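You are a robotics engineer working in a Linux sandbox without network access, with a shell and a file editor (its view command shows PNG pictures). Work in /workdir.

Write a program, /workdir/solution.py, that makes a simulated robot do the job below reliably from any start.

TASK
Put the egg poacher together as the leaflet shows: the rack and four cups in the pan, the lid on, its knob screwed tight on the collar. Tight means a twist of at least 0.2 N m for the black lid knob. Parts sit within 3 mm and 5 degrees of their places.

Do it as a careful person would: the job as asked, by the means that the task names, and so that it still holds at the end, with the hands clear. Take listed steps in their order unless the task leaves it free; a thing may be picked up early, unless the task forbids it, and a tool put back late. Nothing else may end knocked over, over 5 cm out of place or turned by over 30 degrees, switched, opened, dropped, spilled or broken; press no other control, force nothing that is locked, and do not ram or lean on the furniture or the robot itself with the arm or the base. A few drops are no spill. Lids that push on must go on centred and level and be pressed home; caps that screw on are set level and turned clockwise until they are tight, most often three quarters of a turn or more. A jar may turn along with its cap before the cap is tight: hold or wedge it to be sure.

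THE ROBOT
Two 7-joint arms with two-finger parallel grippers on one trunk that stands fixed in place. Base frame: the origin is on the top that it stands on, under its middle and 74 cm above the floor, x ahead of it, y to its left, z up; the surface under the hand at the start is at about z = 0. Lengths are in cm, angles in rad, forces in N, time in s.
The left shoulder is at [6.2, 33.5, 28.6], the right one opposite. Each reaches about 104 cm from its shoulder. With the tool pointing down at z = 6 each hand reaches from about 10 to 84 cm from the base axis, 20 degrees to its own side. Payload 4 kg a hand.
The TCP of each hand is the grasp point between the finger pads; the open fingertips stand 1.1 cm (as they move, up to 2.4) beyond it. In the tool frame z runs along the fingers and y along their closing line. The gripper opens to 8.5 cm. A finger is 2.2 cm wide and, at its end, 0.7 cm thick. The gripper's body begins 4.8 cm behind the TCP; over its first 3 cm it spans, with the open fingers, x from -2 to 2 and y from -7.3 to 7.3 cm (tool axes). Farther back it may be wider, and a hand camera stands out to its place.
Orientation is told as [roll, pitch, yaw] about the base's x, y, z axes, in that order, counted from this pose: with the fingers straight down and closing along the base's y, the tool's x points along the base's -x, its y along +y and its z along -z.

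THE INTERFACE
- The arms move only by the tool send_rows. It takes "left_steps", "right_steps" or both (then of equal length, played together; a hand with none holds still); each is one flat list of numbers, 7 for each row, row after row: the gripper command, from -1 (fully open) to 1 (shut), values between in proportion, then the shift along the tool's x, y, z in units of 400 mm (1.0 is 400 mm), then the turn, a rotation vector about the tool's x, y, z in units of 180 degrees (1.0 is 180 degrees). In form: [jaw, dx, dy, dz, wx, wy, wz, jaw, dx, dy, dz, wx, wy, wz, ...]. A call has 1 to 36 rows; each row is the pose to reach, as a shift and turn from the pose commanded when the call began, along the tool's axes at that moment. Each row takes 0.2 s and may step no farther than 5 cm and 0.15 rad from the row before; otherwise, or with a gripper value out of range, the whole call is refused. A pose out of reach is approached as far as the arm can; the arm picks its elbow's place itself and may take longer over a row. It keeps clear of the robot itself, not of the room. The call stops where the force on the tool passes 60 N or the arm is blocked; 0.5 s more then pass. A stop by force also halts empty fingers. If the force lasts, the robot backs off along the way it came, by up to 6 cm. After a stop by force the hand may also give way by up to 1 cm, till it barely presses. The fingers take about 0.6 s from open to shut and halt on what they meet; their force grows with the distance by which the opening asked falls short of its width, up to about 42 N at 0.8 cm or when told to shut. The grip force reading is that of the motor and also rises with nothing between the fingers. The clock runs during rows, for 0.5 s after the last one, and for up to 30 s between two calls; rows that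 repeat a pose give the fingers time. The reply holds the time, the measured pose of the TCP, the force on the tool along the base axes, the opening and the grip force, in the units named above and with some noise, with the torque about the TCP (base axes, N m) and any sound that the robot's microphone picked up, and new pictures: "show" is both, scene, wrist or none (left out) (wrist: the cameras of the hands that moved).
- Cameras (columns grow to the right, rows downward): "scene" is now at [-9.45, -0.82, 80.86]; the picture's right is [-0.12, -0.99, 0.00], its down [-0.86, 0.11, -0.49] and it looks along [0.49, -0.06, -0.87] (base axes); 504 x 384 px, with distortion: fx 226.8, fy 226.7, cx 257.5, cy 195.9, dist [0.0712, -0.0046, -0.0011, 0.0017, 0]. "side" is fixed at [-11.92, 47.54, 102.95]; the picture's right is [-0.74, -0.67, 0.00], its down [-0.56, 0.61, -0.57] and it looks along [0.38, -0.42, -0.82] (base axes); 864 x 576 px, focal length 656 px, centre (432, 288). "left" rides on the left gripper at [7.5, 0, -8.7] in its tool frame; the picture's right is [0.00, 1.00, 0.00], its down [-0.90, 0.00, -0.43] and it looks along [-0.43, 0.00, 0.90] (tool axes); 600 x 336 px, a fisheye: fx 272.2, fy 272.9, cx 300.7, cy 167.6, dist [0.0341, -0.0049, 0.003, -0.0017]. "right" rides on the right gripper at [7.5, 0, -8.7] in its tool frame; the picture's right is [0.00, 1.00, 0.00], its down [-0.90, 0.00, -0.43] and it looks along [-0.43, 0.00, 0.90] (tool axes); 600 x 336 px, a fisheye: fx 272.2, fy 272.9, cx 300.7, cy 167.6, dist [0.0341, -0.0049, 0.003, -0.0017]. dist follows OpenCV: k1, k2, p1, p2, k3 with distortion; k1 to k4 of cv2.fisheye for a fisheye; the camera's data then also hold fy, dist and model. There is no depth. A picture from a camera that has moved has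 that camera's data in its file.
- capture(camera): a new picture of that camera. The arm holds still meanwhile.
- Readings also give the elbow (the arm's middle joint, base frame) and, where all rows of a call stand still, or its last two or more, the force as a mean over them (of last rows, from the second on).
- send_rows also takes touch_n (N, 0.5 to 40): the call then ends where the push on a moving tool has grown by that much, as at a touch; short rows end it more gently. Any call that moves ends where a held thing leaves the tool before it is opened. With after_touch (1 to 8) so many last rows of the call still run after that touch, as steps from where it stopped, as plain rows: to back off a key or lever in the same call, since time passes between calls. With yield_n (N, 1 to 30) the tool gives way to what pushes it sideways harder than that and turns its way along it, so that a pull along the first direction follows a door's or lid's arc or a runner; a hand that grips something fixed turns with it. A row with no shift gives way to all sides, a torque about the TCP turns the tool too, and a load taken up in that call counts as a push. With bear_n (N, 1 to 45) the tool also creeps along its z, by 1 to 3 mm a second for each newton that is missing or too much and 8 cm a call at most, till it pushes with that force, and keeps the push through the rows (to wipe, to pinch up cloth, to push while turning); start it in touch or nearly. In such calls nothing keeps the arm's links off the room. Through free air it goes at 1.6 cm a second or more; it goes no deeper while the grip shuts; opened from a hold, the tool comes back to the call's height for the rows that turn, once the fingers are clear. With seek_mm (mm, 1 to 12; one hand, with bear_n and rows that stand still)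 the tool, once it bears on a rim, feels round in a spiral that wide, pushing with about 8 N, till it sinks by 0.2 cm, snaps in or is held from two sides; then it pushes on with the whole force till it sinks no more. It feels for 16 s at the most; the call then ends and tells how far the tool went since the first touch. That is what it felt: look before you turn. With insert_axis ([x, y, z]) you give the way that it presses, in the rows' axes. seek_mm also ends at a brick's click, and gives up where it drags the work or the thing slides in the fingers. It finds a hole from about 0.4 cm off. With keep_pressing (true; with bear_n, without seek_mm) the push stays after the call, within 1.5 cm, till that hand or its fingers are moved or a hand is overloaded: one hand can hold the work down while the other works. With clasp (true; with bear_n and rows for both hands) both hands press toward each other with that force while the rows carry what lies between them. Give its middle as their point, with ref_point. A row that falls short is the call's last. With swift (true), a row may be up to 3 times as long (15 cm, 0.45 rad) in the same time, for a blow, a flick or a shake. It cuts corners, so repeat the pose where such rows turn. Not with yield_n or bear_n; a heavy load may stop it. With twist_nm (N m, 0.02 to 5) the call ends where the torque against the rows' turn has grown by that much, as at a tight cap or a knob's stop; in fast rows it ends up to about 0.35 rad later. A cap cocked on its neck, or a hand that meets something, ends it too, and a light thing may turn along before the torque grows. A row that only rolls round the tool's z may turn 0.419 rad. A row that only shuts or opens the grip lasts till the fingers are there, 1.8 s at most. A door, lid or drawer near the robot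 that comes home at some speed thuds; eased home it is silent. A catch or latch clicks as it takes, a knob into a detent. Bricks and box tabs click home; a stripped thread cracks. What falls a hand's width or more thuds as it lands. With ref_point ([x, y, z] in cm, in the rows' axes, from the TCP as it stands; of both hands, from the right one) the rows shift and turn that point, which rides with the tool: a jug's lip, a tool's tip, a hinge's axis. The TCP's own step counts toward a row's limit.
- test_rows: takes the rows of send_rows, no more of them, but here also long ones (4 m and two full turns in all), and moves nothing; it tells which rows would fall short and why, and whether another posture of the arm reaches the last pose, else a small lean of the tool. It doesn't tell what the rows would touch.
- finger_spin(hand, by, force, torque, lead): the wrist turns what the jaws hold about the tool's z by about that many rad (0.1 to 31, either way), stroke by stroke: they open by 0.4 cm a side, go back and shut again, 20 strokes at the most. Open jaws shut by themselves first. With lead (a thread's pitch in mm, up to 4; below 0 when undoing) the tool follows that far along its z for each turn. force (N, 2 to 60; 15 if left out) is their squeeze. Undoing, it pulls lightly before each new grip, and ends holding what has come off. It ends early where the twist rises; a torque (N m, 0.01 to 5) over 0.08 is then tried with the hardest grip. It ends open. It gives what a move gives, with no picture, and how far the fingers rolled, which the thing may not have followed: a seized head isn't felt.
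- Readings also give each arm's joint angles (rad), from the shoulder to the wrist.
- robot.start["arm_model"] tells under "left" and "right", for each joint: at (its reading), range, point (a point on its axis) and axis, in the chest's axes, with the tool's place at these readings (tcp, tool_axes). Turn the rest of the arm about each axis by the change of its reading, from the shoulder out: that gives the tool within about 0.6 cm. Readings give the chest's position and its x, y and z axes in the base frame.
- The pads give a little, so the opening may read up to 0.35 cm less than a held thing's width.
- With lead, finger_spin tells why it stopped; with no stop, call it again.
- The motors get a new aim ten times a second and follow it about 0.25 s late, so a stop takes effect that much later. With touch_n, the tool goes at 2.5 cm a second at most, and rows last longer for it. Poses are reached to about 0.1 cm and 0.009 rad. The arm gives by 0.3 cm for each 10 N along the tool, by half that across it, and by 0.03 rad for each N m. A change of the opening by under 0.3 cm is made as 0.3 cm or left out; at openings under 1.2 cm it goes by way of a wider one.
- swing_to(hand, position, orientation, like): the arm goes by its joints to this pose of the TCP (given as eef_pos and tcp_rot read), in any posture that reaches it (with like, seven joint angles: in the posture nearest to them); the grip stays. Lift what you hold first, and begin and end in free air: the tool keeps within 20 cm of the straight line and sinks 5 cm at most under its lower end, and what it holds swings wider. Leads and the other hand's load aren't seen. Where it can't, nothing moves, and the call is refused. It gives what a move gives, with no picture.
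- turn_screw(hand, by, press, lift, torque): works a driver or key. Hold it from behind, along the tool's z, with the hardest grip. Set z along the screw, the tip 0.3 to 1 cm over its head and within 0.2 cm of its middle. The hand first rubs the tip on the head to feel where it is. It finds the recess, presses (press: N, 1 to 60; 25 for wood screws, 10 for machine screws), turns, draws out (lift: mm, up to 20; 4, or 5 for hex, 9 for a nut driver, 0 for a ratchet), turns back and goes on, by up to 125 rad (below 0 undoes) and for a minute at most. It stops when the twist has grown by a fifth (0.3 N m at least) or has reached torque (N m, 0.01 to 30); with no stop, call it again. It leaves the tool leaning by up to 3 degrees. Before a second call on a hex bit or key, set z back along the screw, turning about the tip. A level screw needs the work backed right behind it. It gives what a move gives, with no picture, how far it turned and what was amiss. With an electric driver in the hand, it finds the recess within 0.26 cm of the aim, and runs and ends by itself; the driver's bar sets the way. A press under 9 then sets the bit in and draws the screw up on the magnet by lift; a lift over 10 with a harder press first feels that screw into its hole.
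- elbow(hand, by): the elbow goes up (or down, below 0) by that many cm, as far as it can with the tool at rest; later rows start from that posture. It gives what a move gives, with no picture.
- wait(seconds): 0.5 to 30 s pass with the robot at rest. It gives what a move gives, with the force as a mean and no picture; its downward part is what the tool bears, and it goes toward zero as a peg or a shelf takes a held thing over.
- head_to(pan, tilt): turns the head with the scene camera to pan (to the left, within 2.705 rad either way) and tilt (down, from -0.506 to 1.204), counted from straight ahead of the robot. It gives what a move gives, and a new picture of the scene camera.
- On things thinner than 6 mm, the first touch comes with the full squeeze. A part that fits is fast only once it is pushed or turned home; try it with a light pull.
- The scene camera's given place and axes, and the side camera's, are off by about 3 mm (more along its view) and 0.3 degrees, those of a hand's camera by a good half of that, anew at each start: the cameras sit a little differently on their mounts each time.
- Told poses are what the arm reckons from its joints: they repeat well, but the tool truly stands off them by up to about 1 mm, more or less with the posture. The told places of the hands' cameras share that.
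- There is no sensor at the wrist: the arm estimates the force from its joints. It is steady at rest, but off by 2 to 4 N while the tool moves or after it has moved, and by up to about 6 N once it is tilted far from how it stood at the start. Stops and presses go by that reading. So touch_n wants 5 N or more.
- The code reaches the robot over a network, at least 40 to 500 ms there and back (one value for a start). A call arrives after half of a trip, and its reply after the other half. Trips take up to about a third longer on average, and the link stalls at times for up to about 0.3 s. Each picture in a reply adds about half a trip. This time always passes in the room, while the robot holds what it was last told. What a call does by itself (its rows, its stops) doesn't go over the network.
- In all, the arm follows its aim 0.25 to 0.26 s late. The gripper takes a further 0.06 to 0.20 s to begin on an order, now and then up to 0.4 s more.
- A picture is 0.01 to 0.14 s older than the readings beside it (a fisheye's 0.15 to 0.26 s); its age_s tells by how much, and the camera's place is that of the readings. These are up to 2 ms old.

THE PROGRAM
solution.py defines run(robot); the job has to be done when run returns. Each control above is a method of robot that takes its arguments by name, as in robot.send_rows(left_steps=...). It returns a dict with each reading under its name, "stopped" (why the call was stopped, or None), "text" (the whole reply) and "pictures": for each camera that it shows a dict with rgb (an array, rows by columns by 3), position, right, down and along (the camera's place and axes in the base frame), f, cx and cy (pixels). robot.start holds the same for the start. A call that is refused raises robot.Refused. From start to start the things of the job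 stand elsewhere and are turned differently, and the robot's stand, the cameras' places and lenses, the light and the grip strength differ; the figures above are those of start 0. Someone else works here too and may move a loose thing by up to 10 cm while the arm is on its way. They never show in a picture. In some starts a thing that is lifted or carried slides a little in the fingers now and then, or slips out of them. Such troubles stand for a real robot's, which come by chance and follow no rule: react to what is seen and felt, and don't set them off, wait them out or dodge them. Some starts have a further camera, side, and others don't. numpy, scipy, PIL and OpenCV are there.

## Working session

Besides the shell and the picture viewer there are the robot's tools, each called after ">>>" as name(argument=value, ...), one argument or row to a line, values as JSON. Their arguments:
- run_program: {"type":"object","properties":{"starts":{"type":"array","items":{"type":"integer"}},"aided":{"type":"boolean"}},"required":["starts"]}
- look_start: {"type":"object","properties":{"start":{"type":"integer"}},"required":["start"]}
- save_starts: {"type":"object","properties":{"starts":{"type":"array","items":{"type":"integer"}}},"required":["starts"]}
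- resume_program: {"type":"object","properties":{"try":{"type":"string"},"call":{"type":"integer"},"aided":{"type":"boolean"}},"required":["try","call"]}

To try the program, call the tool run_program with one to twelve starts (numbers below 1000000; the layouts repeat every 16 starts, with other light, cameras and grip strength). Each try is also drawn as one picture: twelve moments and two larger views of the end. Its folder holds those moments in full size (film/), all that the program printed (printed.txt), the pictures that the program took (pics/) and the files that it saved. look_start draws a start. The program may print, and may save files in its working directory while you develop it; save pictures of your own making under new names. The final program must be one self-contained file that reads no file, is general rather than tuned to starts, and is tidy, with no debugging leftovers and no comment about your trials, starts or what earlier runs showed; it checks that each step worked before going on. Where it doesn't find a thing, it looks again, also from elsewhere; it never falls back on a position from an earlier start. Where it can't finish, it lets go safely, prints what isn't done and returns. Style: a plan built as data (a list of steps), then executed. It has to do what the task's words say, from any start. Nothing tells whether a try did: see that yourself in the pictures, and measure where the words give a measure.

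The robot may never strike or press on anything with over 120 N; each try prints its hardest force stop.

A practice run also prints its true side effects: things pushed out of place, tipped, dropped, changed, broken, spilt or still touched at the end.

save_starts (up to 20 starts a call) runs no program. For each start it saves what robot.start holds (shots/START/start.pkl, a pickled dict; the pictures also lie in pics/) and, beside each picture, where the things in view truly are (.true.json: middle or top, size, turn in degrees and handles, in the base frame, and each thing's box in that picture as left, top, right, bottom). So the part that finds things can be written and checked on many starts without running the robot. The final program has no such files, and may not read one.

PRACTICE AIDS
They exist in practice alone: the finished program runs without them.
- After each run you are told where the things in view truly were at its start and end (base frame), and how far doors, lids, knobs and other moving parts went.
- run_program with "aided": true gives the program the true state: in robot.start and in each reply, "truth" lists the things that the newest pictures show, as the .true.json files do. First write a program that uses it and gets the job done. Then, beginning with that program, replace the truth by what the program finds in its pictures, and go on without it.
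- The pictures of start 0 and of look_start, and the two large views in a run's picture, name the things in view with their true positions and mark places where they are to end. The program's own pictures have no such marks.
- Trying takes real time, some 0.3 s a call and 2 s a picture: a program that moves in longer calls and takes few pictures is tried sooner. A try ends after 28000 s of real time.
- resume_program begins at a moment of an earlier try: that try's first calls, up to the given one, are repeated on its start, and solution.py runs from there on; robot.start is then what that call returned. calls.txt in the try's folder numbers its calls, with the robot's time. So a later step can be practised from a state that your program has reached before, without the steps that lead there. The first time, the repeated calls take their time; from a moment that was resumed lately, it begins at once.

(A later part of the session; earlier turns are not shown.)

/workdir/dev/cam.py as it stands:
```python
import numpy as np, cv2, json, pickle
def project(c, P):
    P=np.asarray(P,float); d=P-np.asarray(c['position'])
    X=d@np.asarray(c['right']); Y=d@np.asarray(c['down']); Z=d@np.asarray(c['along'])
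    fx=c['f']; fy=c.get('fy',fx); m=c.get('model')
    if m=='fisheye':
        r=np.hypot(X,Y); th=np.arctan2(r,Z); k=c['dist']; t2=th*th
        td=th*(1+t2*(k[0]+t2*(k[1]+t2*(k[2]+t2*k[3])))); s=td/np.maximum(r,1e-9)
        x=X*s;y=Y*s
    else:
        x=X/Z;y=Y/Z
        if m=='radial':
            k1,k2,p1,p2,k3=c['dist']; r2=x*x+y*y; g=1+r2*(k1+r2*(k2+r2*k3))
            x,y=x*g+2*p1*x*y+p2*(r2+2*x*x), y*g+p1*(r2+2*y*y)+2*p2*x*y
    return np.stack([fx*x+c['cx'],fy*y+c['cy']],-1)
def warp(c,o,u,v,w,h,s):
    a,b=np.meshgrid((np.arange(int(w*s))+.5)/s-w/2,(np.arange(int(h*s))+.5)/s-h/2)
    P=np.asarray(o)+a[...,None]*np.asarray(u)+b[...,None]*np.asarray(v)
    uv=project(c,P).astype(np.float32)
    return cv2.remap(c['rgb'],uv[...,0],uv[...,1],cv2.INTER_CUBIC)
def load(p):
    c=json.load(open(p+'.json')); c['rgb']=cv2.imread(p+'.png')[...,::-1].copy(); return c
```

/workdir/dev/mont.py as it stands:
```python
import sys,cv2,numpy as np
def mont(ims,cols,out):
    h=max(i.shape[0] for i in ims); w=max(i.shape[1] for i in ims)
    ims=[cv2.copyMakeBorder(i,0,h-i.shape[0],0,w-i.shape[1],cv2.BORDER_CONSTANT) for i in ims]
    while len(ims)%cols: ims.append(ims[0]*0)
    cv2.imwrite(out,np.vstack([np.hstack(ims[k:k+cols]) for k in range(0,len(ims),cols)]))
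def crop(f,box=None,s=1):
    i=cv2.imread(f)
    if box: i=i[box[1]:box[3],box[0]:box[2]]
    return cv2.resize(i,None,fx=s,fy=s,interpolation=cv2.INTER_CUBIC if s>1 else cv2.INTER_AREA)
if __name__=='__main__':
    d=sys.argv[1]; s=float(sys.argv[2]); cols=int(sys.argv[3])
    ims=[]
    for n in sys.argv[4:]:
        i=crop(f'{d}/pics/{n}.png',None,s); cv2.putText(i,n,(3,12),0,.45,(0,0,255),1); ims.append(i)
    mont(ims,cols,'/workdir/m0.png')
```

```bash
cd /workdir && cat src/g_hand.py
```

```text
# ---------------------------------------------------------------- driving the hands

class Rig:
    """The robot's controls and its newest readings."""

    def __init__(self, robot):
        self.robot = robot
        self.state = dict(robot.start)
        self.cameras = list(robot.start["pictures"])

    def call(self, control, **arguments):
        try:
            reply = getattr(self.robot, control)(**arguments)
        except self.robot.Refused as refusal:
            raise Setback(f"{control} was refused: {refusal}") from refusal
        self.state.update(reply)
        return reply

    def rest(self):
        self.call("wait", seconds=0.5)

    def picture(self, camera):
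        return self.call("capture", camera=camera)["pictures"][camera]


@dataclass
class Load:
    """A held part, and the tool's pose in that part's frame."""
    part: Part
    grip: Grip
    grasp: Pose

    def balls(self):
        return np.vstack([hand_balls(self.grip.release), moved(self.part.kind.balls(), self.grasp.inverse())])


class Hand:
    def __init__(self, rig, side):
        self.rig, self.side = rig, side
        chest = Pose(np.array(rig.state["chest position"]), np.array(rig.state["chest axes"]).T)
        self.arm = Arm(rig.state["arm_model"][side], chest)
        self.asked = self.width
        self.mount = None
        self.load = None

    def reading(self, name):
        return np.array(self.rig.state[f"{self.side}_{name}"], float)

    @property
    def pose(self):
        return Pose(self.reading("eef_pos"), Rotation.from_euler("xyz", self.reading("tcp_rot")).as_matrix() @ TOOL_DOWN)

    @property
    def posture(self):
        return self.reading("joint angles")

    @property
    def width(self):
        return float(self.reading("gripper_width"))

    def balls(self):
        return self.load.balls() if self.load else hand_balls(self.width)

    def bulk(self, postures=None):
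        """The balls of the whole arm, as it stands or in all of these postures."""
        postures = self.posture[None] if postures is None else postures
        limbs = self.arm.balls(postures, hand_balls(self.width))
        return np.vstack([self.arm.base, *(limb.reshape(-1, 4) for limb in limbs)])

    def holds(self, grip):
        return -0.25 < self.width - grip.width < 0.4

    def move(self, control, **arguments):
        """Makes a move, keeps track of the load and tells why the move was stopped, if it met something."""
        stopped = self.rig.call(control, **arguments)["stopped"] or ""
        if self.load:
            part = self.load.part
            part.pose = self.pose @ self.load.grasp.inverse()
            if not self.holds(self.load.grip):
                self.load, part.pose, part.state = None, part.pose.level(0.0), LOOSE
                raise Setback(f"the {part.kind.name} slipped out of the fingers")
        return "" if "left the tool" in stopped else stopped

    def rows(self, count, shift=np.zeros(3), twist=np.zeros(3), **guards):
        """Even rows to a shift and a turn in the tool's own axes."""
        jaw = np.clip(1 - 2 * self.asked / WIDEST, -1, 1)
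        steps = [float(value) for k in range(1, count + 1)
                 for value in (jaw, *(shift * k / count / 40), *(twist * k / count / np.pi))]
        return self.move("send_rows", **{f"{self.side}_steps": steps}, **guards)

    def jaws(self, opening):
        self.asked = opening
        self.rows(1)

    def line(self, goal, stride=3.0, **guards):
        """Goes straight to the goal. With a guard it tells whether something stopped it."""
        for _ in range(3):
            start = self.pose
            shift, twist = start.axes.T @ (goal.at - start.at), start.axes.T @ start.turn_to(goal)
            count = min(int(max(np.linalg.norm(shift) / stride, np.linalg.norm(twist) / 0.1)) + 1, 36)
            stopped = self.rows(count, shift, twist, **guards)
            if stopped and guards:
                return True
            if np.linalg.norm(self.pose.at - goal.at) < 0.6 and np.linalg.norm(self.pose.turn_to(goal)) < 0.05:
                return False
            if stopped:
                break
        raise Setback(f"the {self.side} hand fell short ({stopped or 'out of reach'})")

    def roll(self, angle, stride, **guards):
        """Turns clockwise about the tool's own axis, and tells whether something stopped it."""
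        return bool(self.rows(int(abs(angle) / stride) + 1, twist=angle * UP, **guards))

    def swing(self, posture):
        tool = self.arm.forward(posture[None])[0][0]
        angles = Rotation.from_matrix(tool.axes @ TOOL_DOWN).as_euler("xyz")
        for _ in range(2):
            stopped = self.move("swing_to", hand=self.side, position=tool.at.tolist(), orientation=angles.tolist(),
                                like=posture.tolist())
            if np.linalg.norm(self.pose.at - tool.at) < 1.5 and np.linalg.norm(self.pose.turn_to(tool)) < 0.1:
                return
            if stopped:
                break
        raise Setback(f"the {self.side} arm did not arrive ({stopped or 'out of reach'})")
```

```bash
cd /workdir && cat src/h_crew.py
```

```text
# ---------------------------------------------------------------- getting about and looking

@dataclass
class Way:
    """A posture of one arm, straight above the tool's goal of that index."""
    cost: float
    hand: Hand
    index: int
    posture: np.ndarray


class Crew:
    """The two arms and their cameras."""

    def __init__(self, robot):
        self.rig = Rig(robot)
        self.hands = [Hand(self.rig, side) for side in SIDES]
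        self.layout = None

    def other(self, hand):
        return self.hands[hand is self.hands[0]]

    def space(self, hand, carried, without=(), partner=None):
        """The room for one arm, with the other arm in the postures given, else parked."""
        robot = self.other(hand).bulk(PARKED[None] if partner is None else partner)
        return Space(hand.arm, carried, self.layout.room, np.vstack([MAST, robot]), self.layout.posts(without))

    def ways(self, hand, space, goals, rise, costs):
        index, postures, cost = space.postures(goals, rise)
        cost += costs[index] + 0.35 * np.abs(postures - hand.posture).max(1)
        return [Way(c, hand, i, q) for c, i, q in sorted(zip(cost, index, postures), key=lambda way: way[0])]

    def switch_cost(self, hand):
        return 0.3 * np.abs(self.other(hand).posture - PARKED).max()

    def reach(self, hand, posture):
        """Swings an arm to a posture round whatever is in the way; False if no route is found."""
        space = self.space(hand, hand.balls(), partner=self.other(hand).posture[None])
        space.floor, space.posts = KINDS["lid"].top + 1.5, space.posts + [0, 0, 1.2, 0.5]
        route = space.route(hand.posture, posture, 0.3 if hand.load else np.pi)
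        for stop in route or ():
            if np.abs(stop - hand.posture).max() > 0.06:
                hand.swing(stop)
        return route is not None

    def rise(self, hand):
        """Lifts a hand straight up till it and its load are above everything on the mat."""
        balls = moved(hand.balls(), hand.pose)
        short = self.layout.clear_height(hand.pose.at) - (balls[:, 2] - balls[:, 3]).min()
        if short > 0.5:
            hand.line(hand.pose.shifted(short * UP))

    def park(self, hand):
        self.rise(hand)
        if not self.reach(hand, PARKED):
            raise Setback(f"the {hand.side} arm has no way to its rest")

    def park_both(self):
        for hand in sorted(self.hands, key=lambda hand: -abs(hand.pose.at[1])):
            self.park(hand)

    def go(self, ways, alone=True):
        """Takes the cheapest of these ways that an arm can get to."""
        for way in sorted(ways, key=lambda way: way.cost)[:8]:
            if alone:
                self.park(self.other(way.hand))
            self.rise(way.hand)
            if self.reach(way.hand, way.posture):
                return way
        raise Setback("no arm can get there")

    def robot_balls(self):
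        return np.vstack([MAST, *(hand.bulk() for hand in self.hands)])

    def view(self, camera):
        """A picture taken at rest."""
        self.rig.rest()
        picture, hand = self.rig.picture(camera), dict(zip(SIDES, self.hands)).get(camera)
        if hand and not hand.mount and hand.width > WIDEST - 0.2:
            hand.mount = camera_mount(View(picture, NOTHING), hand.width)
        leaflet = self.layout.room.leaflet_balls() if self.layout else NOTHING
        view = View(picture, np.vstack([self.robot_balls(), leaflet]), hand and hand.mount)
        view.held = hand and hand.load and hand.load.part
        return view

    def look_at(self, middle, radius, attempt=0):
        """Brings a hand's camera near a place; each attempt looks from another side."""
        distance = 19 + 1.3 * radius + 5 * (attempt % 2)
        yaw, lean = np.array(list(product(around(12), (0.0, -0.3, -0.6, 0.3)))).T
        axes = tool_axes(yaw, lean)
        eyes = middle - distance * axes @ CAMERA.axes @ unit(np.array([0.0, -0.12, 1.0]))
        goals = Pose(eyes - axes @ CAMERA.at, axes)
        costs = 1.5 * np.abs(lean) + (attempt > 0) * 1.5 * np.cos(yaw - 2.4 * attempt)
        rim, ways = middle + min(radius, 4) * heading(around(8)), []
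        for hand in self.hands:
            space = self.space(hand, hand_balls(WIDEST))
            space.floor = KINDS["lid"].top + 2.5
            hidden = [blocked(eye, rim, np.vstack([space.robot, hand.arm.base])).mean() for eye in eyes]
            ways += self.ways(hand, space, goals, 0.0, costs + 8 * np.array(hidden) + self.switch_cost(hand))
        return self.view(self.go(ways).hand.side)

    def inspect(self, part, attempt):
        """Takes a close look at a part to learn just where it lies."""
        view = self.look_at(part.pose.at + part.kind.top / 2 * UP, part.kind.radius, attempt)
        self.layout.track(part, view, afresh=True)
        return view

    def search(self):
        """Looks over the whole mat for the parts that are lacking, then into the places that were hidden."""
        self.park_both()
        views, tried = [self.view(camera) for camera in self.rig.cameras], []
        self.layout.discover(views)
        while self.layout.lacking() and len(tried) < 6:
            place = self.layout.blind_spot(views, self.robot_balls(), tried)
            if place is None:
                return
            tried.append(place)
            with suppress(Setback):
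                views.append(self.look_at(place, 7.0))
                self.layout.discover(views)
```

```bash
cd /workdir && cat src/i_job.py src/z_plan.py
```

```text
# ---------------------------------------------------------------- the job

TOUCH = 6.0
SEATED = 0.48
STROKE = 3.4
STOP_TWIST = 0.45
TIGHT = 0.28
HOLD_DOWN = 15.0


class Job(Crew):
    """The handling of the parts. Its steps are survey, add, tighten and withdraw."""

    # ------------------------------------------------------------ taking and setting down

    def set_down_ways(self, hand, load, targets, costs):
        """Ways to bring a load to one of these poses."""
        kind = load.part.kind
        goals = targets @ load.grasp
        if kind.onto == "pan":
            costs = costs + 5 * dot(goals.axes[..., 0], heading(self.layout.base_for(kind).pose.yaw)) ** 2
        seated = [load.part, *(self.layout.assembled() if targets.at[0, 2] > 1 else ())]
        rise = self.layout.clear_height(targets.at[0]) - targets.at[0, 2]
        return self.ways(hand, self.space(hand, load.balls(), seated), goals, rise, costs)

    def choose_grasps(self, part, grip, targets, costs):
        """Ways to take a part so that it can be brought to one of the targets, and the grasps they point to."""
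        grasps, lean = grip.poses()
        goals = part.pose @ grasps
        rise = self.layout.clear_height(part.pose.at) - part.pose.at[2]
        without = [part, *(self.layout.assembled() if part.pose.at[2] > 1 else ())]
        ways = []
        for hand in self.hands:
            space = self.space(hand, hand_balls(grip.opening), without)
            onward = {}
            for way in self.ways(hand, space, goals, rise, 5 * np.abs(lean) + self.switch_cost(hand)):
                if way.index not in onward:
                    if sum(map(bool, onward.values())) >= 8 or len(onward) >= 30:
                        break
                    onward[way.index] = self.set_down_ways(hand, Load(part, grip, grasps[way.index]), targets, costs)
                if onward[way.index]:
                    way.cost += min(last.cost + 0.35 * (np.abs(last.posture - way.posture).max()
                                                        - np.abs(last.posture - hand.posture).max())
                                    for last in onward[way.index])
                    ways.append(way)
        return ways, grasps

    def take(self, part, grip, ways, grasps):
        """Picks a part up, with a last look from just above it."""
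        way = self.go(ways)
        hand, grasp = way.hand, grasps[way.index]
        hand.jaws(grip.opening)
        above = (part.kind.top - grip.tips + 2.5) * UP
        hand.line((part.pose @ grasp).shifted(above))
        if self.layout.track(part, self.view(hand.side)) > 1.2:
            raise Setback(f"the {part.kind.name} has been moved")
        goal = part.pose @ grasp
        hand.line(goal.shifted(above - UP))
        if hand.line(goal, stride=0.5, touch_n=TOUCH + 2) and hand.pose.at[2] > goal.at[2] + 0.3:
            raise Setback(f"the fingers met something above the {part.kind.name}")
        hand.jaws(grip.squeeze)
        if not hand.holds(grip):
            raise Setback(f"the fingers did not close on the {part.kind.name}")
        hand.load, part.state = Load(part, grip, part.pose.inverse() @ hand.pose), HELD
        hand.line(hand.pose.shifted(2 * UP), stride=0.7)
        self.gauge(hand)
        return hand

    def gauge(self, hand):
        """Measures how the load sits in the fingers, and gives the view that this was read from."""
        view, part = self.view(hand.side), hand.load.part
        found = fit_free(view, part.kind.looks, part.pose, hand.pose.axes, through_load=True)
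        if found.support > 0.5:
            part.pose, hand.load.grasp = found.pose, found.pose.inverse() @ hand.pose
        return view

    def lower(self, hand, target):
        """Lowers the load onto its target till it touches, and tells how far above the target it rests."""
        goal = target @ hand.load.grasp
        hand.line(Pose(np.array([*goal.at[:2], hand.pose.at[2]]), goal.axes))
        self.rig.rest()
        hand.line(goal.shifted(-0.7 * UP), stride=0.25, touch_n=TOUCH)
        return hand.pose.at[2] - goal.at[2]

    def let_go(self, hand):
        load, hand.load = hand.load, None
        load.part.state = LOOSE
        hand.jaws(load.grip.release)
        hand.line(hand.pose.shifted((load.part.kind.top - load.grip.tips + 0.5) * UP), stride=0.8)
        self.rise(hand)

    def spot_targets(self, part):
        spots = self.layout.free_spots(part, [hand.arm.shoulder for hand in self.hands])
        if not len(spots):
            raise Setback(f"there is no room to set the {part.kind.name} down")
        spots = spots[[0, *np.flatnonzero(apart(spots, spots[0]) > 12)[:1]]]
        targets = Pose.stack([Pose(spot, spin(yaw)) for spot in spots for yaw in around(12)])
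        return targets, np.arange(len(targets.at)) // 12 * 2.0

    def set_aside(self, hand):
        """Sets the load down on a bare place of the mat."""
        targets, costs = self.spot_targets(hand.load.part)
        target = targets[self.go(self.set_down_ways(hand, hand.load, targets, costs)).index]
        hand.line((target @ hand.load.grasp).shifted(2.5 * UP), stride=0.5, touch_n=TOUCH + 4)
        self.lower(hand, target)
        hand.load.part.pose = hand.load.part.pose.level(0.0)
        self.let_go(hand)

    def find(self, kind, attempt):
        """A loose part of this kind, freshly seen. Those that lie in the open come first."""
        if kind in self.layout.lacking():
            self.search()
        feet = self.robot_balls()[self.robot_balls()[:, 2] < 3]
        loose = sorted(self.layout.known(kind, LOOSE), key=lambda part: -apart(feet, part.pose.at).min() - 50 * part.pose.at[2])
        if not loose:
            raise Setback(f"no {kind.name} is in sight")
        part = loose[attempt // 3 % len(loose)]
        self.inspect(part, attempt)
        return part

    def fetch(self, kind, attempt):
        """Takes a part of this kind, first moving it into the open if no hand can take it as its seat needs."""
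        for _ in range(2):
            part = self.find(kind, attempt)
            seats = self.layout.base_for(kind).pose @ self.layout.free_seats(kind)
            ways, grasps = self.choose_grasps(part, kind.grip, seats, self.seat_costs(seats))
            if ways:
                return self.take(part, kind.grip, ways, grasps)
            ways, grasps = self.choose_grasps(part, kind.rough_grip, *self.spot_targets(part))
            self.set_aside(self.take(part, kind.rough_grip, ways, grasps))
        raise Setback(f"no hand can bring the {kind.name} to its seat")

    def seat_costs(self, seats):
        """Seats that only one arm reaches are filled first, while there is a choice of parts."""
        return -0.08 * np.max([apart(seats.at, hand.arm.shoulder) for hand in self.hands], axis=0)

    def seat(self, hand):
        """Sets the load into its place, after a look at it and at what it goes onto."""
        part = hand.load.part
        base, seats = self.layout.base_for(part.kind), self.layout.free_seats(part.kind)
        targets = base.pose @ seats
        seat = seats[self.go(self.set_down_ways(hand, hand.load, targets, self.seat_costs(targets))).index]
        above = max(post[2] for member in self.layout.assembled() for post in member.posts()) + 0.9
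        hand.line((base.pose @ seat).level(above) @ hand.load.grasp)
        if self.layout.track(self.layout.landmark(), self.gauge(hand)) > 1.5:
            raise Setback("the pan has been moved")
        short = self.lower(hand, base.pose @ seat)
        if short > SEATED and part.kind.onto == "lid":
            hand.rows(2, bear_n=8, seek_mm=4, insert_axis=(hand.pose.axes.T @ -UP).tolist())
            short = self.lower(hand, part.pose.level((base.pose @ seat).at[2]))
        if abs(short) > SEATED:
            raise Setback(f"the {part.kind.name} came to rest {short:+.1f} cm off its seat's height")
        self.let_go(hand)
        self.layout.confirm(part, base.pose @ seat, self.view(hand.side))

    # ------------------------------------------------------------ screwing

    def sweep(self, hand, posture):
        """The postures that a stroke about this one goes through."""
        q, tool, postures = np.array([posture, posture]), hand.arm.forward(posture[None])[0][0], [posture]
        for angle in np.linspace(0, STROKE / 2, 5)[1:]:
            q = hand.arm.follow(q, Pose(tool.at, spin(np.array([angle, -angle])) @ tool.axes))[0]
            postures += list(q)
        return np.array(postures)

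    def steadying_poses(self):
        """Poses in which slanting fingers rest on the glass near the lid's rim, and the cost of each."""
        side, slant = np.array(list(product(around(24), (0.0, -0.4, 0.4, -0.8, 0.8)))).T
        axes = tool_axes(side + slant + np.pi, np.full(len(side), -np.pi / 4))
        corner = self.layout.landmark().pose.at + 8.5 * heading(side) + 3.5 * UP
        return Pose(corner - PAD_HALF * axes[..., 0] - tip_reach(1.5) * axes[..., 2], axes), 1.5 * np.abs(slant)

    def share_out(self, at):
        """Chooses how one hand turns the knob from this place, and the ways for the other to steady the lid."""
        options, rise = [], HEADROOM + 2
        rests, costs = self.steadying_poses()
        goals = Pose(np.tile(at, (24, 1)), tool_axes(around(24)))
        for hand in self.hands:
            space = self.space(hand, hand_balls(KNOB_GRIP.opening), self.layout.assembled())
            ways = [way for way in self.ways(hand, space, goals, rise, np.zeros(24)) if abs(way.posture[6]) < 0.6]
            for way in ways[:6]:
                swept = self.sweep(hand, hand.arm.follow(way.posture[None], goals[way.index])[0][0])
                if hand.arm.within(swept).all() and space.slack(swept).min() > 0:
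                    helper = self.other(hand)
                    beside = self.space(helper, hand_balls(1.5), self.layout.assembled(), np.vstack([swept, way.posture]))
                    helps = self.ways(helper, beside, rests, rise, costs)
                    if helps:
                        options.append((way.cost + helps[0].cost, way, helps))
        if not options:
            raise Setback("the arms cannot turn the knob and hold the lid")
        return min(options, key=lambda option: option[0])[1:]

    def steady(self, helps):
        """Rests one hand on the lid; gives that hand and its upward force reading in free air."""
        way = self.go(helps)
        hand, rest = way.hand, self.steadying_poses()[0][way.index]
        hand.jaws(1.5)
        hand.line(rest.shifted(1.5 * UP))
        self.rig.rest()
        free = hand.reading("wrist_force")[2]
        if not hand.line(rest.shifted(-UP), stride=0.25, touch_n=TOUCH) or abs(hand.pose.at[2] - rest.at[2]) > 0.8:
            raise Setback("the helping hand did not come to rest on the lid")
        return hand, free

    def press(self, hand, free):
        """Holds lid and pan down. Any stop of a move takes this push away, so it is renewed as needed."""
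        for _ in range(5):
            short = HOLD_DOWN - (hand.reading("wrist_force")[2] - free)
            if short < 3:
                return
            hand.rows(3, hand.pose.axes.T @ (-min(short / 18, 0.6) * UP))
        raise Setback("the helping hand gets no hold on the lid")

    def twist(self, hand):
        self.rig.rest()
        return hand.reading("moment")[2]

    def turn_knob(self, hand, helper, free):
        """Turns stroke by stroke. The knob is tight when it stops a second stroke too and bears a firm twist."""
        middle, idle, stops = hand.pose, [], 0
        for _ in range(14):
            self.press(helper, free)
            hand.roll(-STROKE / 2 - middle.turn_to(hand.pose) @ middle.axes[:, 2], 0.4)
            hand.jaws(0.0)
            if not hand.holds(KNOB_GRIP):
                raise Setback("the fingers did not close on the knob")
            idle.append(self.twist(hand))
            stops = stops + 1 if hand.roll(STROKE, 0.15, twist_nm=STOP_TWIST) else 0
            borne = []
            if stops > 1:
                self.press(helper, free)
                for _ in range(4):
                    hand.roll(0.04, 0.03)
                    borne.append(self.twist(hand))
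            hand.jaws(KNOB_GRIP.release)
            idle.append(self.twist(hand))
            if borne and np.mean(borne[1:]) - np.mean(idle) > TIGHT:
                return
            if stops > 4:
                break
        raise Setback("the knob did not get tight")

    # ------------------------------------------------------------ the steps

    def survey(self, attempt):
        """Makes out the room, the pan and the parts."""
        if attempt:
            self.rig.call("head_to", pan=0.3 * np.sin(2.4 * attempt), tilt=1.0)
        self.layout = Layout(find_room([self.view(camera) for camera in self.rig.cameras]))
        self.search()
        if KINDS["pan"] in self.layout.lacking():
            raise Setback("the pan is not in sight")
        self.inspect(self.layout.landmark(), attempt)

    def add(self, attempt, name):
        """Brings one more part of this kind into its place."""
        kind = KINDS[name]
        hand = next((hand for hand in self.hands if hand.load), None)
        if hand and (hand.load.grip is not kind.grip or attempt % 3 == 0):
            self.set_aside(hand)
            hand = None
        if attempt and not hand:
            self.layout.discover_on_top(kind, self.inspect(self.layout.landmark(), attempt))
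        self.seat(hand or self.fetch(kind, attempt))

    def tighten(self, attempt):
        lid = self.layout.landmark()
        if attempt:
            self.inspect(lid, attempt)
        hold = (KINDS["knob"].seats[0].at[2] + KNOB_GRIP.tips - 0.3 + tip_reach(KNOB_GRIP.width)) * UP
        way, helps = self.share_out(lid.pose.at + hold)
        helper, free = self.steady(helps)
        self.press(helper, free)
        hand = self.go([way], alone=False).hand
        hand.jaws(KNOB_GRIP.opening)
        if self.layout.track(lid, self.view(hand.side)) > 1.5:
            raise Setback("the pan has been moved")
        goal = Pose(lid.pose.at + hold, tool_axes(around(24)[way.index]))
        hand.line(goal.shifted(2.5 * UP))
        if hand.line(goal, stride=0.5, touch_n=TOUCH + 2) and hand.pose.at[2] > goal.at[2] + 0.3:
            raise Setback("the fingers met something above the knob")
        self.turn_knob(hand, helper, free)
        self.rise(hand)
        self.rise(helper)

    def withdraw(self, attempt):
        """Sets down whatever is still held and parks the arms."""
        for hand in self.hands:
            if hand.load:
                self.set_aside(hand)
        if self.layout:
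            self.park_both()

    def recover(self):
        """Frees the hands from whatever they touch, keeping hold of a load."""
        for hand in self.hands:
            if not hand.load and hand.reading("grasp_force") > 3:
                hand.jaws(hand.width + 1.2)
            if self.layout:
                self.rise(hand)

# ---------------------------------------------------------------- the plan

@dataclass(frozen=True)
class Step:
    what: str
    action: object
    arguments: tuple = ()
    attempts: int = 8


PLAN = [
    Step("find the pan and the parts", Job.survey),
    Step("set the rack into the pan", Job.add, ("rack",)),
    *(Step(f"set cup {number} into the rack", Job.add, ("cup",)) for number in (1, 2, 3, 4)),
    Step("put the lid on", Job.add, ("lid",)),
    Step("put the collar on the lid's stud", Job.add, ("collar",)),
    Step("put the knob on the stud", Job.add, ("knob",)),
    Step("screw the knob tight", Job.tighten, attempts=3),
]
FINISH = Step("let go and take the hands away", Job.withdraw, attempts=3)


def carry_out(job, step):
    for attempt in range(step.attempts):
        try:
            if attempt:
                job.recover()
            step.action(job, attempt, *step.arguments)
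            return True
        except Setback as setback:
            print(f"{step.what}: {setback}")
    return False


def run(robot):
    job, to_do = Job(robot), list(PLAN)
    while to_do and carry_out(job, to_do[0]):
        to_do.pop(0)
    if not carry_out(job, FINISH):
        to_do.append(FINISH)
    print("Not done: " + "; ".join(step.what for step in to_do) if to_do else "The egg poacher is put together.")
```

```bash
cd /workdir; cat dev/L.py dev/fake.py dev/w_log.py dev/w_cmp.py; nproc; free -g
```

```text
import glob,json,pickle,sys,time
sys.path.insert(0,'/workdir/dev')
exec(''.join(open(f).read() for f in sorted(glob.glob('/workdir/src/[a-z]_*.py'))))
from cam import load
from mont import mont
np.set_printoptions(precision=2,suppress=True,linewidth=160)
def start(s): return pickle.load(open(f'/workdir/shots/{s}/start.pkl','rb'))
def truth(s):
    T={}
    for f in glob.glob(f'/workdir/shots/{s}/pics/*.true.json'):
        for t in json.load(open(f))['things']: T[(t['name'],tuple(t['centre']))]=t
    return [dict(t,kind=t['name'].split()[-1]) for t in T.values() if 'poach' in t['name'] or ' lid ' in t['name']]
def arms(st):
    chest=Pose(np.array(st['chest position']),np.array(st['chest axes']).T)
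    return {h:Arm(st['arm_model'][h],chest) for h in SIDES}
def records(run):
    R=pickle.load(open(f'/workdir/runs/{run}/rec.pkl','rb'))
    for r in R: r['pic']['rgb']=cv2.imdecode(r['pic']['rgb'],1); r['run']=run
    return R
def tool_of(st,h): return Pose(np.array(st[h+'_eef_pos']),Rotation.from_euler('xyz',st[h+'_tcp_rot']).as_matrix()@TOOL_DOWN)
def outlines(): return {k:v.looks.outline for k,v in KINDS.items()}
def overlay(view,outline,pose,scale=3,size=None,through=False,gamma=1):
    t=Trace.of(view,outline,pose,2,through); px=view.project(t.points) if t else []; o,f=t.offsets(2) if t else ([],[])
    im=np.ascontiguousarray(np.asarray(view.camera['rgb'])[...,::-1])
    if gamma!=1: im=(255*(im/255.)**gamma).astype('uint8')
    if not len(px): px=view.project(pose.at[None]); o=[]
    lo,hi=px.min(0)-10,px.max(0)+10
    if size: scale=size/max(hi-lo); c=(lo+hi)/2; lo=c-size/scale/2; hi=c+size/scale/2
    M=np.array([[scale,0,-lo[0]*scale],[0,scale,-lo[1]*scale]]); im=cv2.warpAffine(im,M,tuple(np.round((hi-lo)*scale).astype(int).tolist()),flags=cv2.INTER_CUBIC)
    for p,oo,ff in zip(px,o,f): cv2.circle(im,tuple(np.round((p-lo)*scale*16).astype(int).tolist()),20,(0,255,0) if ff and abs(oo)<1.2 else (0,0,255),-1,cv2.LINE_AA,4)
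    return im
def dataset(*runs):
    """records with a View and the true poses"""
    out=[]
    for run in runs:
        R=records(run); A=arms(R[0]['state'])
        mount={r['cam']:camera_mount(View(r['pic'],NOTHING),r['state'][r['cam']+'_gripper_width']) for r in R[:4] if r['cam'] in SIDES}
        for r in R[4:]:
            st=r['state']; B=[MAST]
            for h in SIDES: B+=[A[h].base,*(b[0] for b in A[h].balls(np.array([st[h+'_joint angles']]),hand_balls(st[h+'_gripper_width'])))]
            v=r['view']=View(r['pic'],np.vstack(B),mount.get(r['cam']) or Pose(np.zeros(3)))
            r['true']=[(t['name'].split()[-1],t) for t in r['truth'] or () if t['name'].split()[-1] in KINDS and ('poach' in t['name'] or ' lid ' in t['name'])]
            if r['cam'] in r['loads']:
                k,at,ax=r['loads'][r['cam']]; v.held=Part(KINDS[k],tool_of(st,r['cam'])@Pose(at,ax).inverse())
            out.append(r)
    return out
def cases(D,kind,what=('track','gauge','confirm')):
    for r in D:
        for t in r['tags']:
            if t[0] in what and t[1]==kind: yield r,t[0],Pose(np.array(t[2]),spin(t[3]))
def crop(r,at,half,size=450,gamma=.7):
    v=r['view']; c=v.project(np.array([at]))[0]; d=np.linalg.norm(at-v.eye.at); h=half/d*v.camera['f']; s=size/2/h
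    im=np.ascontiguousarray(np.asarray(v.camera['rgb'])[...,::-1]); im=(255*(im/255.)**gamma).astype('uint8')
    M=np.array([[s,0,size/2-c[0]*s],[0,s,size/2-c[1]*s]])
    return cv2.warpAffine(im,M,(size,size),flags=cv2.INTER_CUBIC),lambda P:np.round((v.project(np.array(P,float))*s+M[:,2])).astype(int)
def start_views(s):
    st=start(s); A=arms(st); B=[MAST]
    for h in SIDES: B+=[A[h].base,*(b[0] for b in A[h].balls(np.array([st[h+'_joint angles']]),hand_balls(st[h+'_gripper_width'])))]
    return {c:View(p,np.vstack(B)) for c,p in st['pictures'].items()}
def true_room(T):
    lf=[t for t in T if t['kind']=='leaflet'][0]['centre']
    return Room(lf[1]-60,lf[1]+60,-8,lf[0]+12,np.array([lf[0]-9.65,lf[1],0]))
"""kinematic stand-in for the robot, for testing the planning"""
from L import *
import L
class Fake:
    class Refused(Exception): pass
    def __init__(s,st):
        s.start=st; s.A=arms(st); s.q={h:np.array(st[h+'_joint angles']) for h in SIDES}; s.w={h:8.5 for h in SIDES}; s.t=0; s.n=0; s.want=None; s.log=[]; s.turn=0; s.M=0
    def reply(s,stopped=None):
        r={'stopped':stopped,'pictures':{c:None for c in('left','right','scene')},'time_s':s.t}
        for h in SIDES:
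            t=s.A[h].forward(s.q[h][None])[0][0]
            r.update({h+'_eef_pos':t.at,h+'_tcp_rot':Rotation.from_matrix(t.axes@TOOL_DOWN).as_euler('xyz'),h+'_joint angles':s.q[h],h+'_gripper_width':s.w[h],h+'_moment':[0,0,s.M],h+'_wrist_force':[0,0,0]})
        return r
    def wait(s,seconds): s.t+=seconds+.3; return s.reply()
    def capture(s,camera): s.t+=.4; return s.reply()
    def swing_to(s,hand,position,orientation,like):
        d=np.abs(np.array(like)-s.q[hand]).max(); s.t+=d/.35+1; s.q[hand]=np.array(like); s.n+=1; s.log.append(f'{hand[0]}{d:.1f}'); return s.reply()
    def send_rows(s,touch_n=None,twist_nm=None,**k):
        (key,v),=k.items(); h=key.split('_')[0]; v=np.reshape(v,(-1,7)); assert len(v)<=36
        t=s.A[h].forward(s.q[h][None])[0][0]; stopped=None
        if touch_n and s.short: v[:,1:4]*=1-s.short/np.linalg.norm(v[-1,1:4]*40); stopped='touch'; s.short=0
        for r in v:
            g=t@Pose(r[1:4]*40,turn(r[4:]*np.pi)); s.q[h]=s.A[h].follow(s.q[h][None],g)[0][0]
        w=(1-v[-1,0])/2*8.5; s.w[h]=s.want if w in(0,6.5) or abs(w-6.5)<1e-6 else w; s.M=s.M*(w==0)
        if twist_nm:
            s.turn+=v[-1,6]*np.pi
            if s.turn>25: stopped='twist'; s.M=.6
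        s.t+=.2*len(v)+.8+(.5 if len(v)==1 else 0); return s.reply(stopped)
    short=0
def play(st,T,verbose=False):
    F=Fake(st)
    L.find_room=lambda views:true_room(T)
    def discover(self,views):
        if not self.parts: self.parts=[Part(KINDS[t['kind']],Pose(np.array([*t['centre'][:2],0.]),spin(np.radians(t['yaw']))),PLACED if t['kind']=='pan' else LOOSE) for t in T if t['kind'] in KINDS]
    def confirm(self,part,target,view): part.pose,part.state=target,PLACED
    Layout.discover=discover; Layout.track=lambda *a,**k:0; Job.gauge=lambda *a:0; Layout.confirm=confirm; Crew.view=lambda *a:F.wait(1); Job.press=lambda *a:0
    def take(self,part,grip,ways,grasps):
        F.want=grip.width; h=O['take'](self,part,grip,ways,grasps)
        F.log.append(f"[{part.kind.name}{'' if grip is part.kind.grip else '*'} {np.pi-h.pose.tilt:.2f}]"); return h
    def lower(self,hand,target): F.short=.7; return O['lower'](self,hand,target)
    def steady(self,helps): F.short=1; F.want=3.55; return O['steady'](self,helps)
    Job.take=take; Job.lower=lower; Job.steady=steady
    t0=time.time(); run(F); print(f'   sim {F.t:.0f}s cpu {time.time()-t0:.0f}s swings {F.n}',' '.join(l for l in F.log if verbose or l[0]=='['))
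O={k:getattr(Job,k) for k in('take','lower','steady')}
if __name__=='__main__':
    for s in map(int,sys.argv[1:]):
        print(s,end=' '); play(start(s),truth(s),len(sys.argv)<4)


# ======== dev wrapper: logging
import pickle, time as _time
REC = []
LOG = open("log.txt", "w")
def log(*a):
    print(*a, file=LOG, flush=True)
np.set_printoptions(precision=2, suppress=True, linewidth=200)
_call = Rig.call
def call(self, control, **a):
    try:
        r = _call(self, control, **a)
    except Setback as e:
        log("REFUSED", control, str(e)[:300]); raise
    self.n = getattr(self, "n", 0) + 1
    side = a.get("hand") or next((k[:-6] for k in a if k.endswith("_steps")), None)
    if side:
        self.side = side
        g = {k: v for k, v in a.items() if k in ("touch_n", "twist_nm")}
        extra = np.abs(np.array(a["like"]) - r[side + "_joint angles"]).max().round(2) if "like" in a else len(a[side + "_steps"]) // 7
        log(self.n, r["time_s"], control[:5], side[0], extra, g or "", r[side + "_eef_pos"], r[side + "_tcp_rot"], "w", r[side + "_gripper_width"], r[side + "_grasp_force"],
            "F", r[side + "_wrist_force"], "Mz", r[side + "_moment"][2], (r["stopped"] or "")[:90], {k: v for k, v in r.items() if "sound" in k or "hear" in k} or "")
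    elif control == "wait" and getattr(self, "side", None) and getattr(self, "screwing", 0):
        log(self.n, "   rest Mz", r[self.side + "_moment"][2], "F", r["left_wrist_force"], r["right_wrist_force"])
    if control == "capture":
        self.truth = r.get("truth")
        self.keep(a["camera"], r["pictures"][a["camera"]])
    return r
def keep(self, cam, p):
    J = self.job
    REC.append(dict(n=getattr(self, "n", 0), cam=cam, pic={**p, "rgb": cv2.imencode(".png", np.asarray(p["rgb"]))[1]}, truth=self.truth, tags=[],
                    state={k: v for k, v in self.state.items() if k not in ("pictures", "text", "truth")},
                    loads={h.side: (h.load.part.kind.name, h.load.grasp.at, h.load.grasp.axes) for h in J.hands if h.load}))
Rig.call, Rig.keep = call, keep
_init = Job.__init__
def init(self, robot):
    _init(self, robot); self.rig.job = self; self.rig.truth = robot.start.get("truth")
    for cam, p in robot.start["pictures"].items(): self.rig.keep(cam, p)
Job.__init__ = init
_carry = carry_out
def carry_out(job, step):
    log("=====", step.what, job.rig.state["time_s"])
    job.rig.screwing = "screw" in step.what
    return _carry(job, step)
_sinit = Setback.__init__
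def sinit(self, *a):
    _sinit(self, *a); log("!!!!! SETBACK", *a)
Setback.__init__ = sinit
_run = run
def run(robot):
    t0 = _time.time()
    try:
        _run(robot)
    finally:
        pickle.dump(REC, open("rec.pkl", "wb")); print("real s", round(_time.time() - t0), "sim", REC[-1]["state"]["time_s"])
def true_of(rig, kind, near):
    T = [t for t in rig.truth or () if t["name"].split()[-1] == kind.name and ("poach" in t["name"] or " lid " in t["name"])]
    if not T: return None
    t = min(T, key=lambda t: apart(t["centre"], near.at))
    period = {"pan": np.pi, "rack": np.pi / 2, "cup": 2 * np.pi}.get(kind.name)
    yaw = near.yaw + (wrap(np.radians(t["yaw"]) - near.yaw, period) if period else 0)
    p = Pose(np.array([*t["centre"][:2], t["centre"][2] - kind.top / 2]), spin(yaw)); p.t = t
    return p


# ======== dev wrapper: beliefs against the truth (logging only)
JOB = []
_init2 = Job.__init__
def init2(self, robot):
    _init2(self, robot); JOB.append(self)
Job.__init__ = init2
def compare(what, part, extra=""):
    p = true_of(JOB[0].rig, part.kind, part.pose)
    if p is None:
        log("   ", what, part.kind.name, part.pose.at, "NOT IN TRUTH", extra); return
    REC[-1]["tags"].append((what, part.kind.name, p.at, p.yaw))
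    log("   ", what, part.kind.name, "true", p.at, "belief-true", part.pose.at - p.at, "yaw", round(float(np.degrees(wrap(part.pose.yaw - p.yaw))), 1),
        "tilt", round(float(np.degrees(part.pose.tilt)), 1), "/", p.t["tilt"], extra)
FITS = []
def logged(f):
    def g(*a, **k):
        r = f(*a, **k); FITS.append(f"({r.shown:.2f} {r.support:.2f} {r.doubt:.2f})"); return r
    return g
fit_standing, fit_free = logged(fit_standing), logged(fit_free)
def watch(cls, name, pick):
    f = getattr(cls, name)
    def g(self, *a, **k):
        FITS.clear(); part = pick(*a)
        before = part.pose.at
        try:
            return f(self, *a, **k)
        finally:
            compare(name, part, f"moved {part.pose.at - before} fits " + " ".join(FITS))
    setattr(cls, name, g)
watch(Layout, "track", lambda part, *a: part)
watch(Layout, "confirm", lambda part, *a: part)
watch(Job, "gauge", lambda hand: hand.load.part)
def watch_found(name):
    f = getattr(Layout, name)
    def g(self, *a):
        old = list(self.parts); f(self, *a)
        log("   ", name, [(p.kind.name, p.pose.at.round(1).tolist()) for p in self.parts if p not in old], "lacking", [k.name for k in self.lacking()])
    setattr(Layout, name, g)
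watch_found("discover"); watch_found("discover_on_top")
2
               total        used        free      shared  buff/cache   available
Mem:               3           0           3           0           0           3
Swap:              0           0           0
```

```bash
cd /workdir && ls runs runs/015_start63 runs/015_start63/pics | head -150; cat runs/015_start63/printed.txt; ls shots/0; cat shots/0/pics/*scene.true.json 2>/dev/null | head -c 3000
```

```text
runs:
002_start8
003_start4
004_start8
005_start24
005_start40
005_start8
006_start24
007_start24
008_start24
009_start24
010_start24
011_start0
011_start6
014_start1
014_start12
014_start2
014_start3
014_start4
014_start5
015_start56
015_start57
015_start58
015_start59
015_start61
015_start62
015_start63
015_start64
015_start66
015_start69
015_start70
015_start71

runs/015_start63:
calls.txt
film
film.png
log.txt
pics
printed.txt
rec.pkl
solution.py

runs/015_start63/pics:
000_left.json
000_left.png
000_right.json
000_right.png
000_scene.json
000_scene.png
000_side.json
000_side.png
002_scene.json
002_scene.png
004_right.json
004_right.png
006_left.json
006_left.png
008_side.json
008_side.png
014_scene.json
014_scene.png
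016_right.json
016_right.png
018_left.json
018_left.png
020_side.json
020_side.png
024_right.json
024_right.png
029_left.json
029_left.png
035_left.json
035_left.png
040_left.json
040_left.png
044_left.json
044_left.png
050_left.json
050_left.png
057_left.json
057_left.png
064_left.json
064_left.png
074_left.json
074_left.png
078_left.json
078_left.png
084_left.json
084_left.png
091_left.json
091_left.png
097_left.json
097_left.png
106_left.json
106_left.png
110_left.json
110_left.png
115_left.json
115_left.png
122_left.json
122_left.png
128_left.json
128_left.png
137_left.json
137_left.png
141_left.json
141_left.png
146_left.json
146_left.png
153_left.json
153_left.png
159_left.json
159_left.png
168_left.json
168_left.png
171_left.json
171_left.png
179_right.json
179_right.png
186_right.json
186_right.png
193_right.json
193_right.png
196_right.json
196_right.png
202_right.json
202_right.png
211_right.json
211_right.png
214_right.json
214_right.png
217_right.json
217_right.png
221_scene.json
221_scene.png
223_right.json
223_right.png
225_left.json
225_left.png
227_side.json
227_side.png
231_right.json
231_right.png
237_left.json
237_left.png
240_scene.json
240_scene.png
242_right.json
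242_right.png
set the rack into the pan: the rack has been moved
set cup 4 into the rack: the cup slipped out of the fingers
set cup 4 into the rack: the fingers did not close on the cup
set cup 4 into the rack: the cup is not where it was
set cup 4 into the rack: the cup is not where it was
set cup 4 into the rack: the cup is not where it was
set cup 4 into the rack: the cup is not where it was
set cup 4 into the rack: the cup is not where it was
set cup 4 into the rack: the fingers did not close on the cup
Not done: set cup 4 into the rack; put the lid on; put the collar on the lid's stud; put the knob on the stud; screw the knob tight
real s 689 sim 431.1
pics
start.pkl
{"time_s": 0.0, "things": [{"name": "poacher pan", "centre": [38.8, -15.4, 2.8], "size": [27.9, 20.9, 5.6], "yaw": 89.0, "tilt": 0, "foot_top_z": [0.0, 5.6], "box": [245, 160, 314, 208]}, {"name": "poacher rack", "centre": [46.3, 29.9, 1.4], "size": [19.8, 19.8, 2.8], "yaw": 144.0, "tilt": 0, "foot_top_z": [0.0, 2.8], "box": [144, 165, 193, 205]}, {"name": "poaching cup", "centre": [39.5, 6.2, 2.3], "size": [7.0, 7.0, 4.6], "yaw": 22.0, "tilt": 0, "foot_top_z": [0.0, 4.6], "box": [217, 180, 235, 197]}, {"name": "poaching cup", "centre": [11.2, 9.3, 2.3], "size": [7.0, 7.0, 4.6], "yaw": 80.0, "tilt": 0, "foot_top_z": [0.0, 4.6], "box": [210, 250, 231, 272]}, {"name": "poaching cup", "centre": [18.5, 24.5, 2.3], "size": [7.0, 7.0, 4.6], "yaw": 46.0, "tilt": 0, "foot_top_z": [0.0, 4.6], "box": [166, 235, 187, 255]}, {"name": "poaching cup", "centre": [11.2, -17.4, 2.3], "size": [7.0, 7.0, 4.6], "yaw": 110.0, "tilt": 0, "foot_top_z": [0.0, 4.6], "box": [288, 241, 308, 261]}, {"name": "glass poacher lid", "centre": [52.2, -46.9, 3.3], "size": [20.8, 20.8, 6.5], "yaw": -74.0, "tilt": 0, "foot_top_z": [0.0, 6.5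], "box": [320, 135, 369, 175]}, {"name": "steel lid collar", "centre": [16.5, -30.0, 0.5], "size": [4.2, 4.0, 0.9], "yaw": -70.0, "tilt": 0, "foot_top_z": [0.0, 0.9], "box": [321, 229, 334, 241]}, {"name": "black lid knob", "centre": [29.8, -38.3, 1.4], "size": [3.6, 3.6, 2.8], "yaw": 166.0, "tilt": 0, "foot_top_z": [0.0, 2.8], "box": [335, 194, 345, 204]}, {"name": "egg poacher leaflet", "centre": [65.6, -10.1, 13.3], "size": [42.0, 19.3, 26.5], "yaw": -88.0, "tilt": 0, "foot_top_z": [0.0, 26.5], "box": [200, 76, 311, 163]}]}
```

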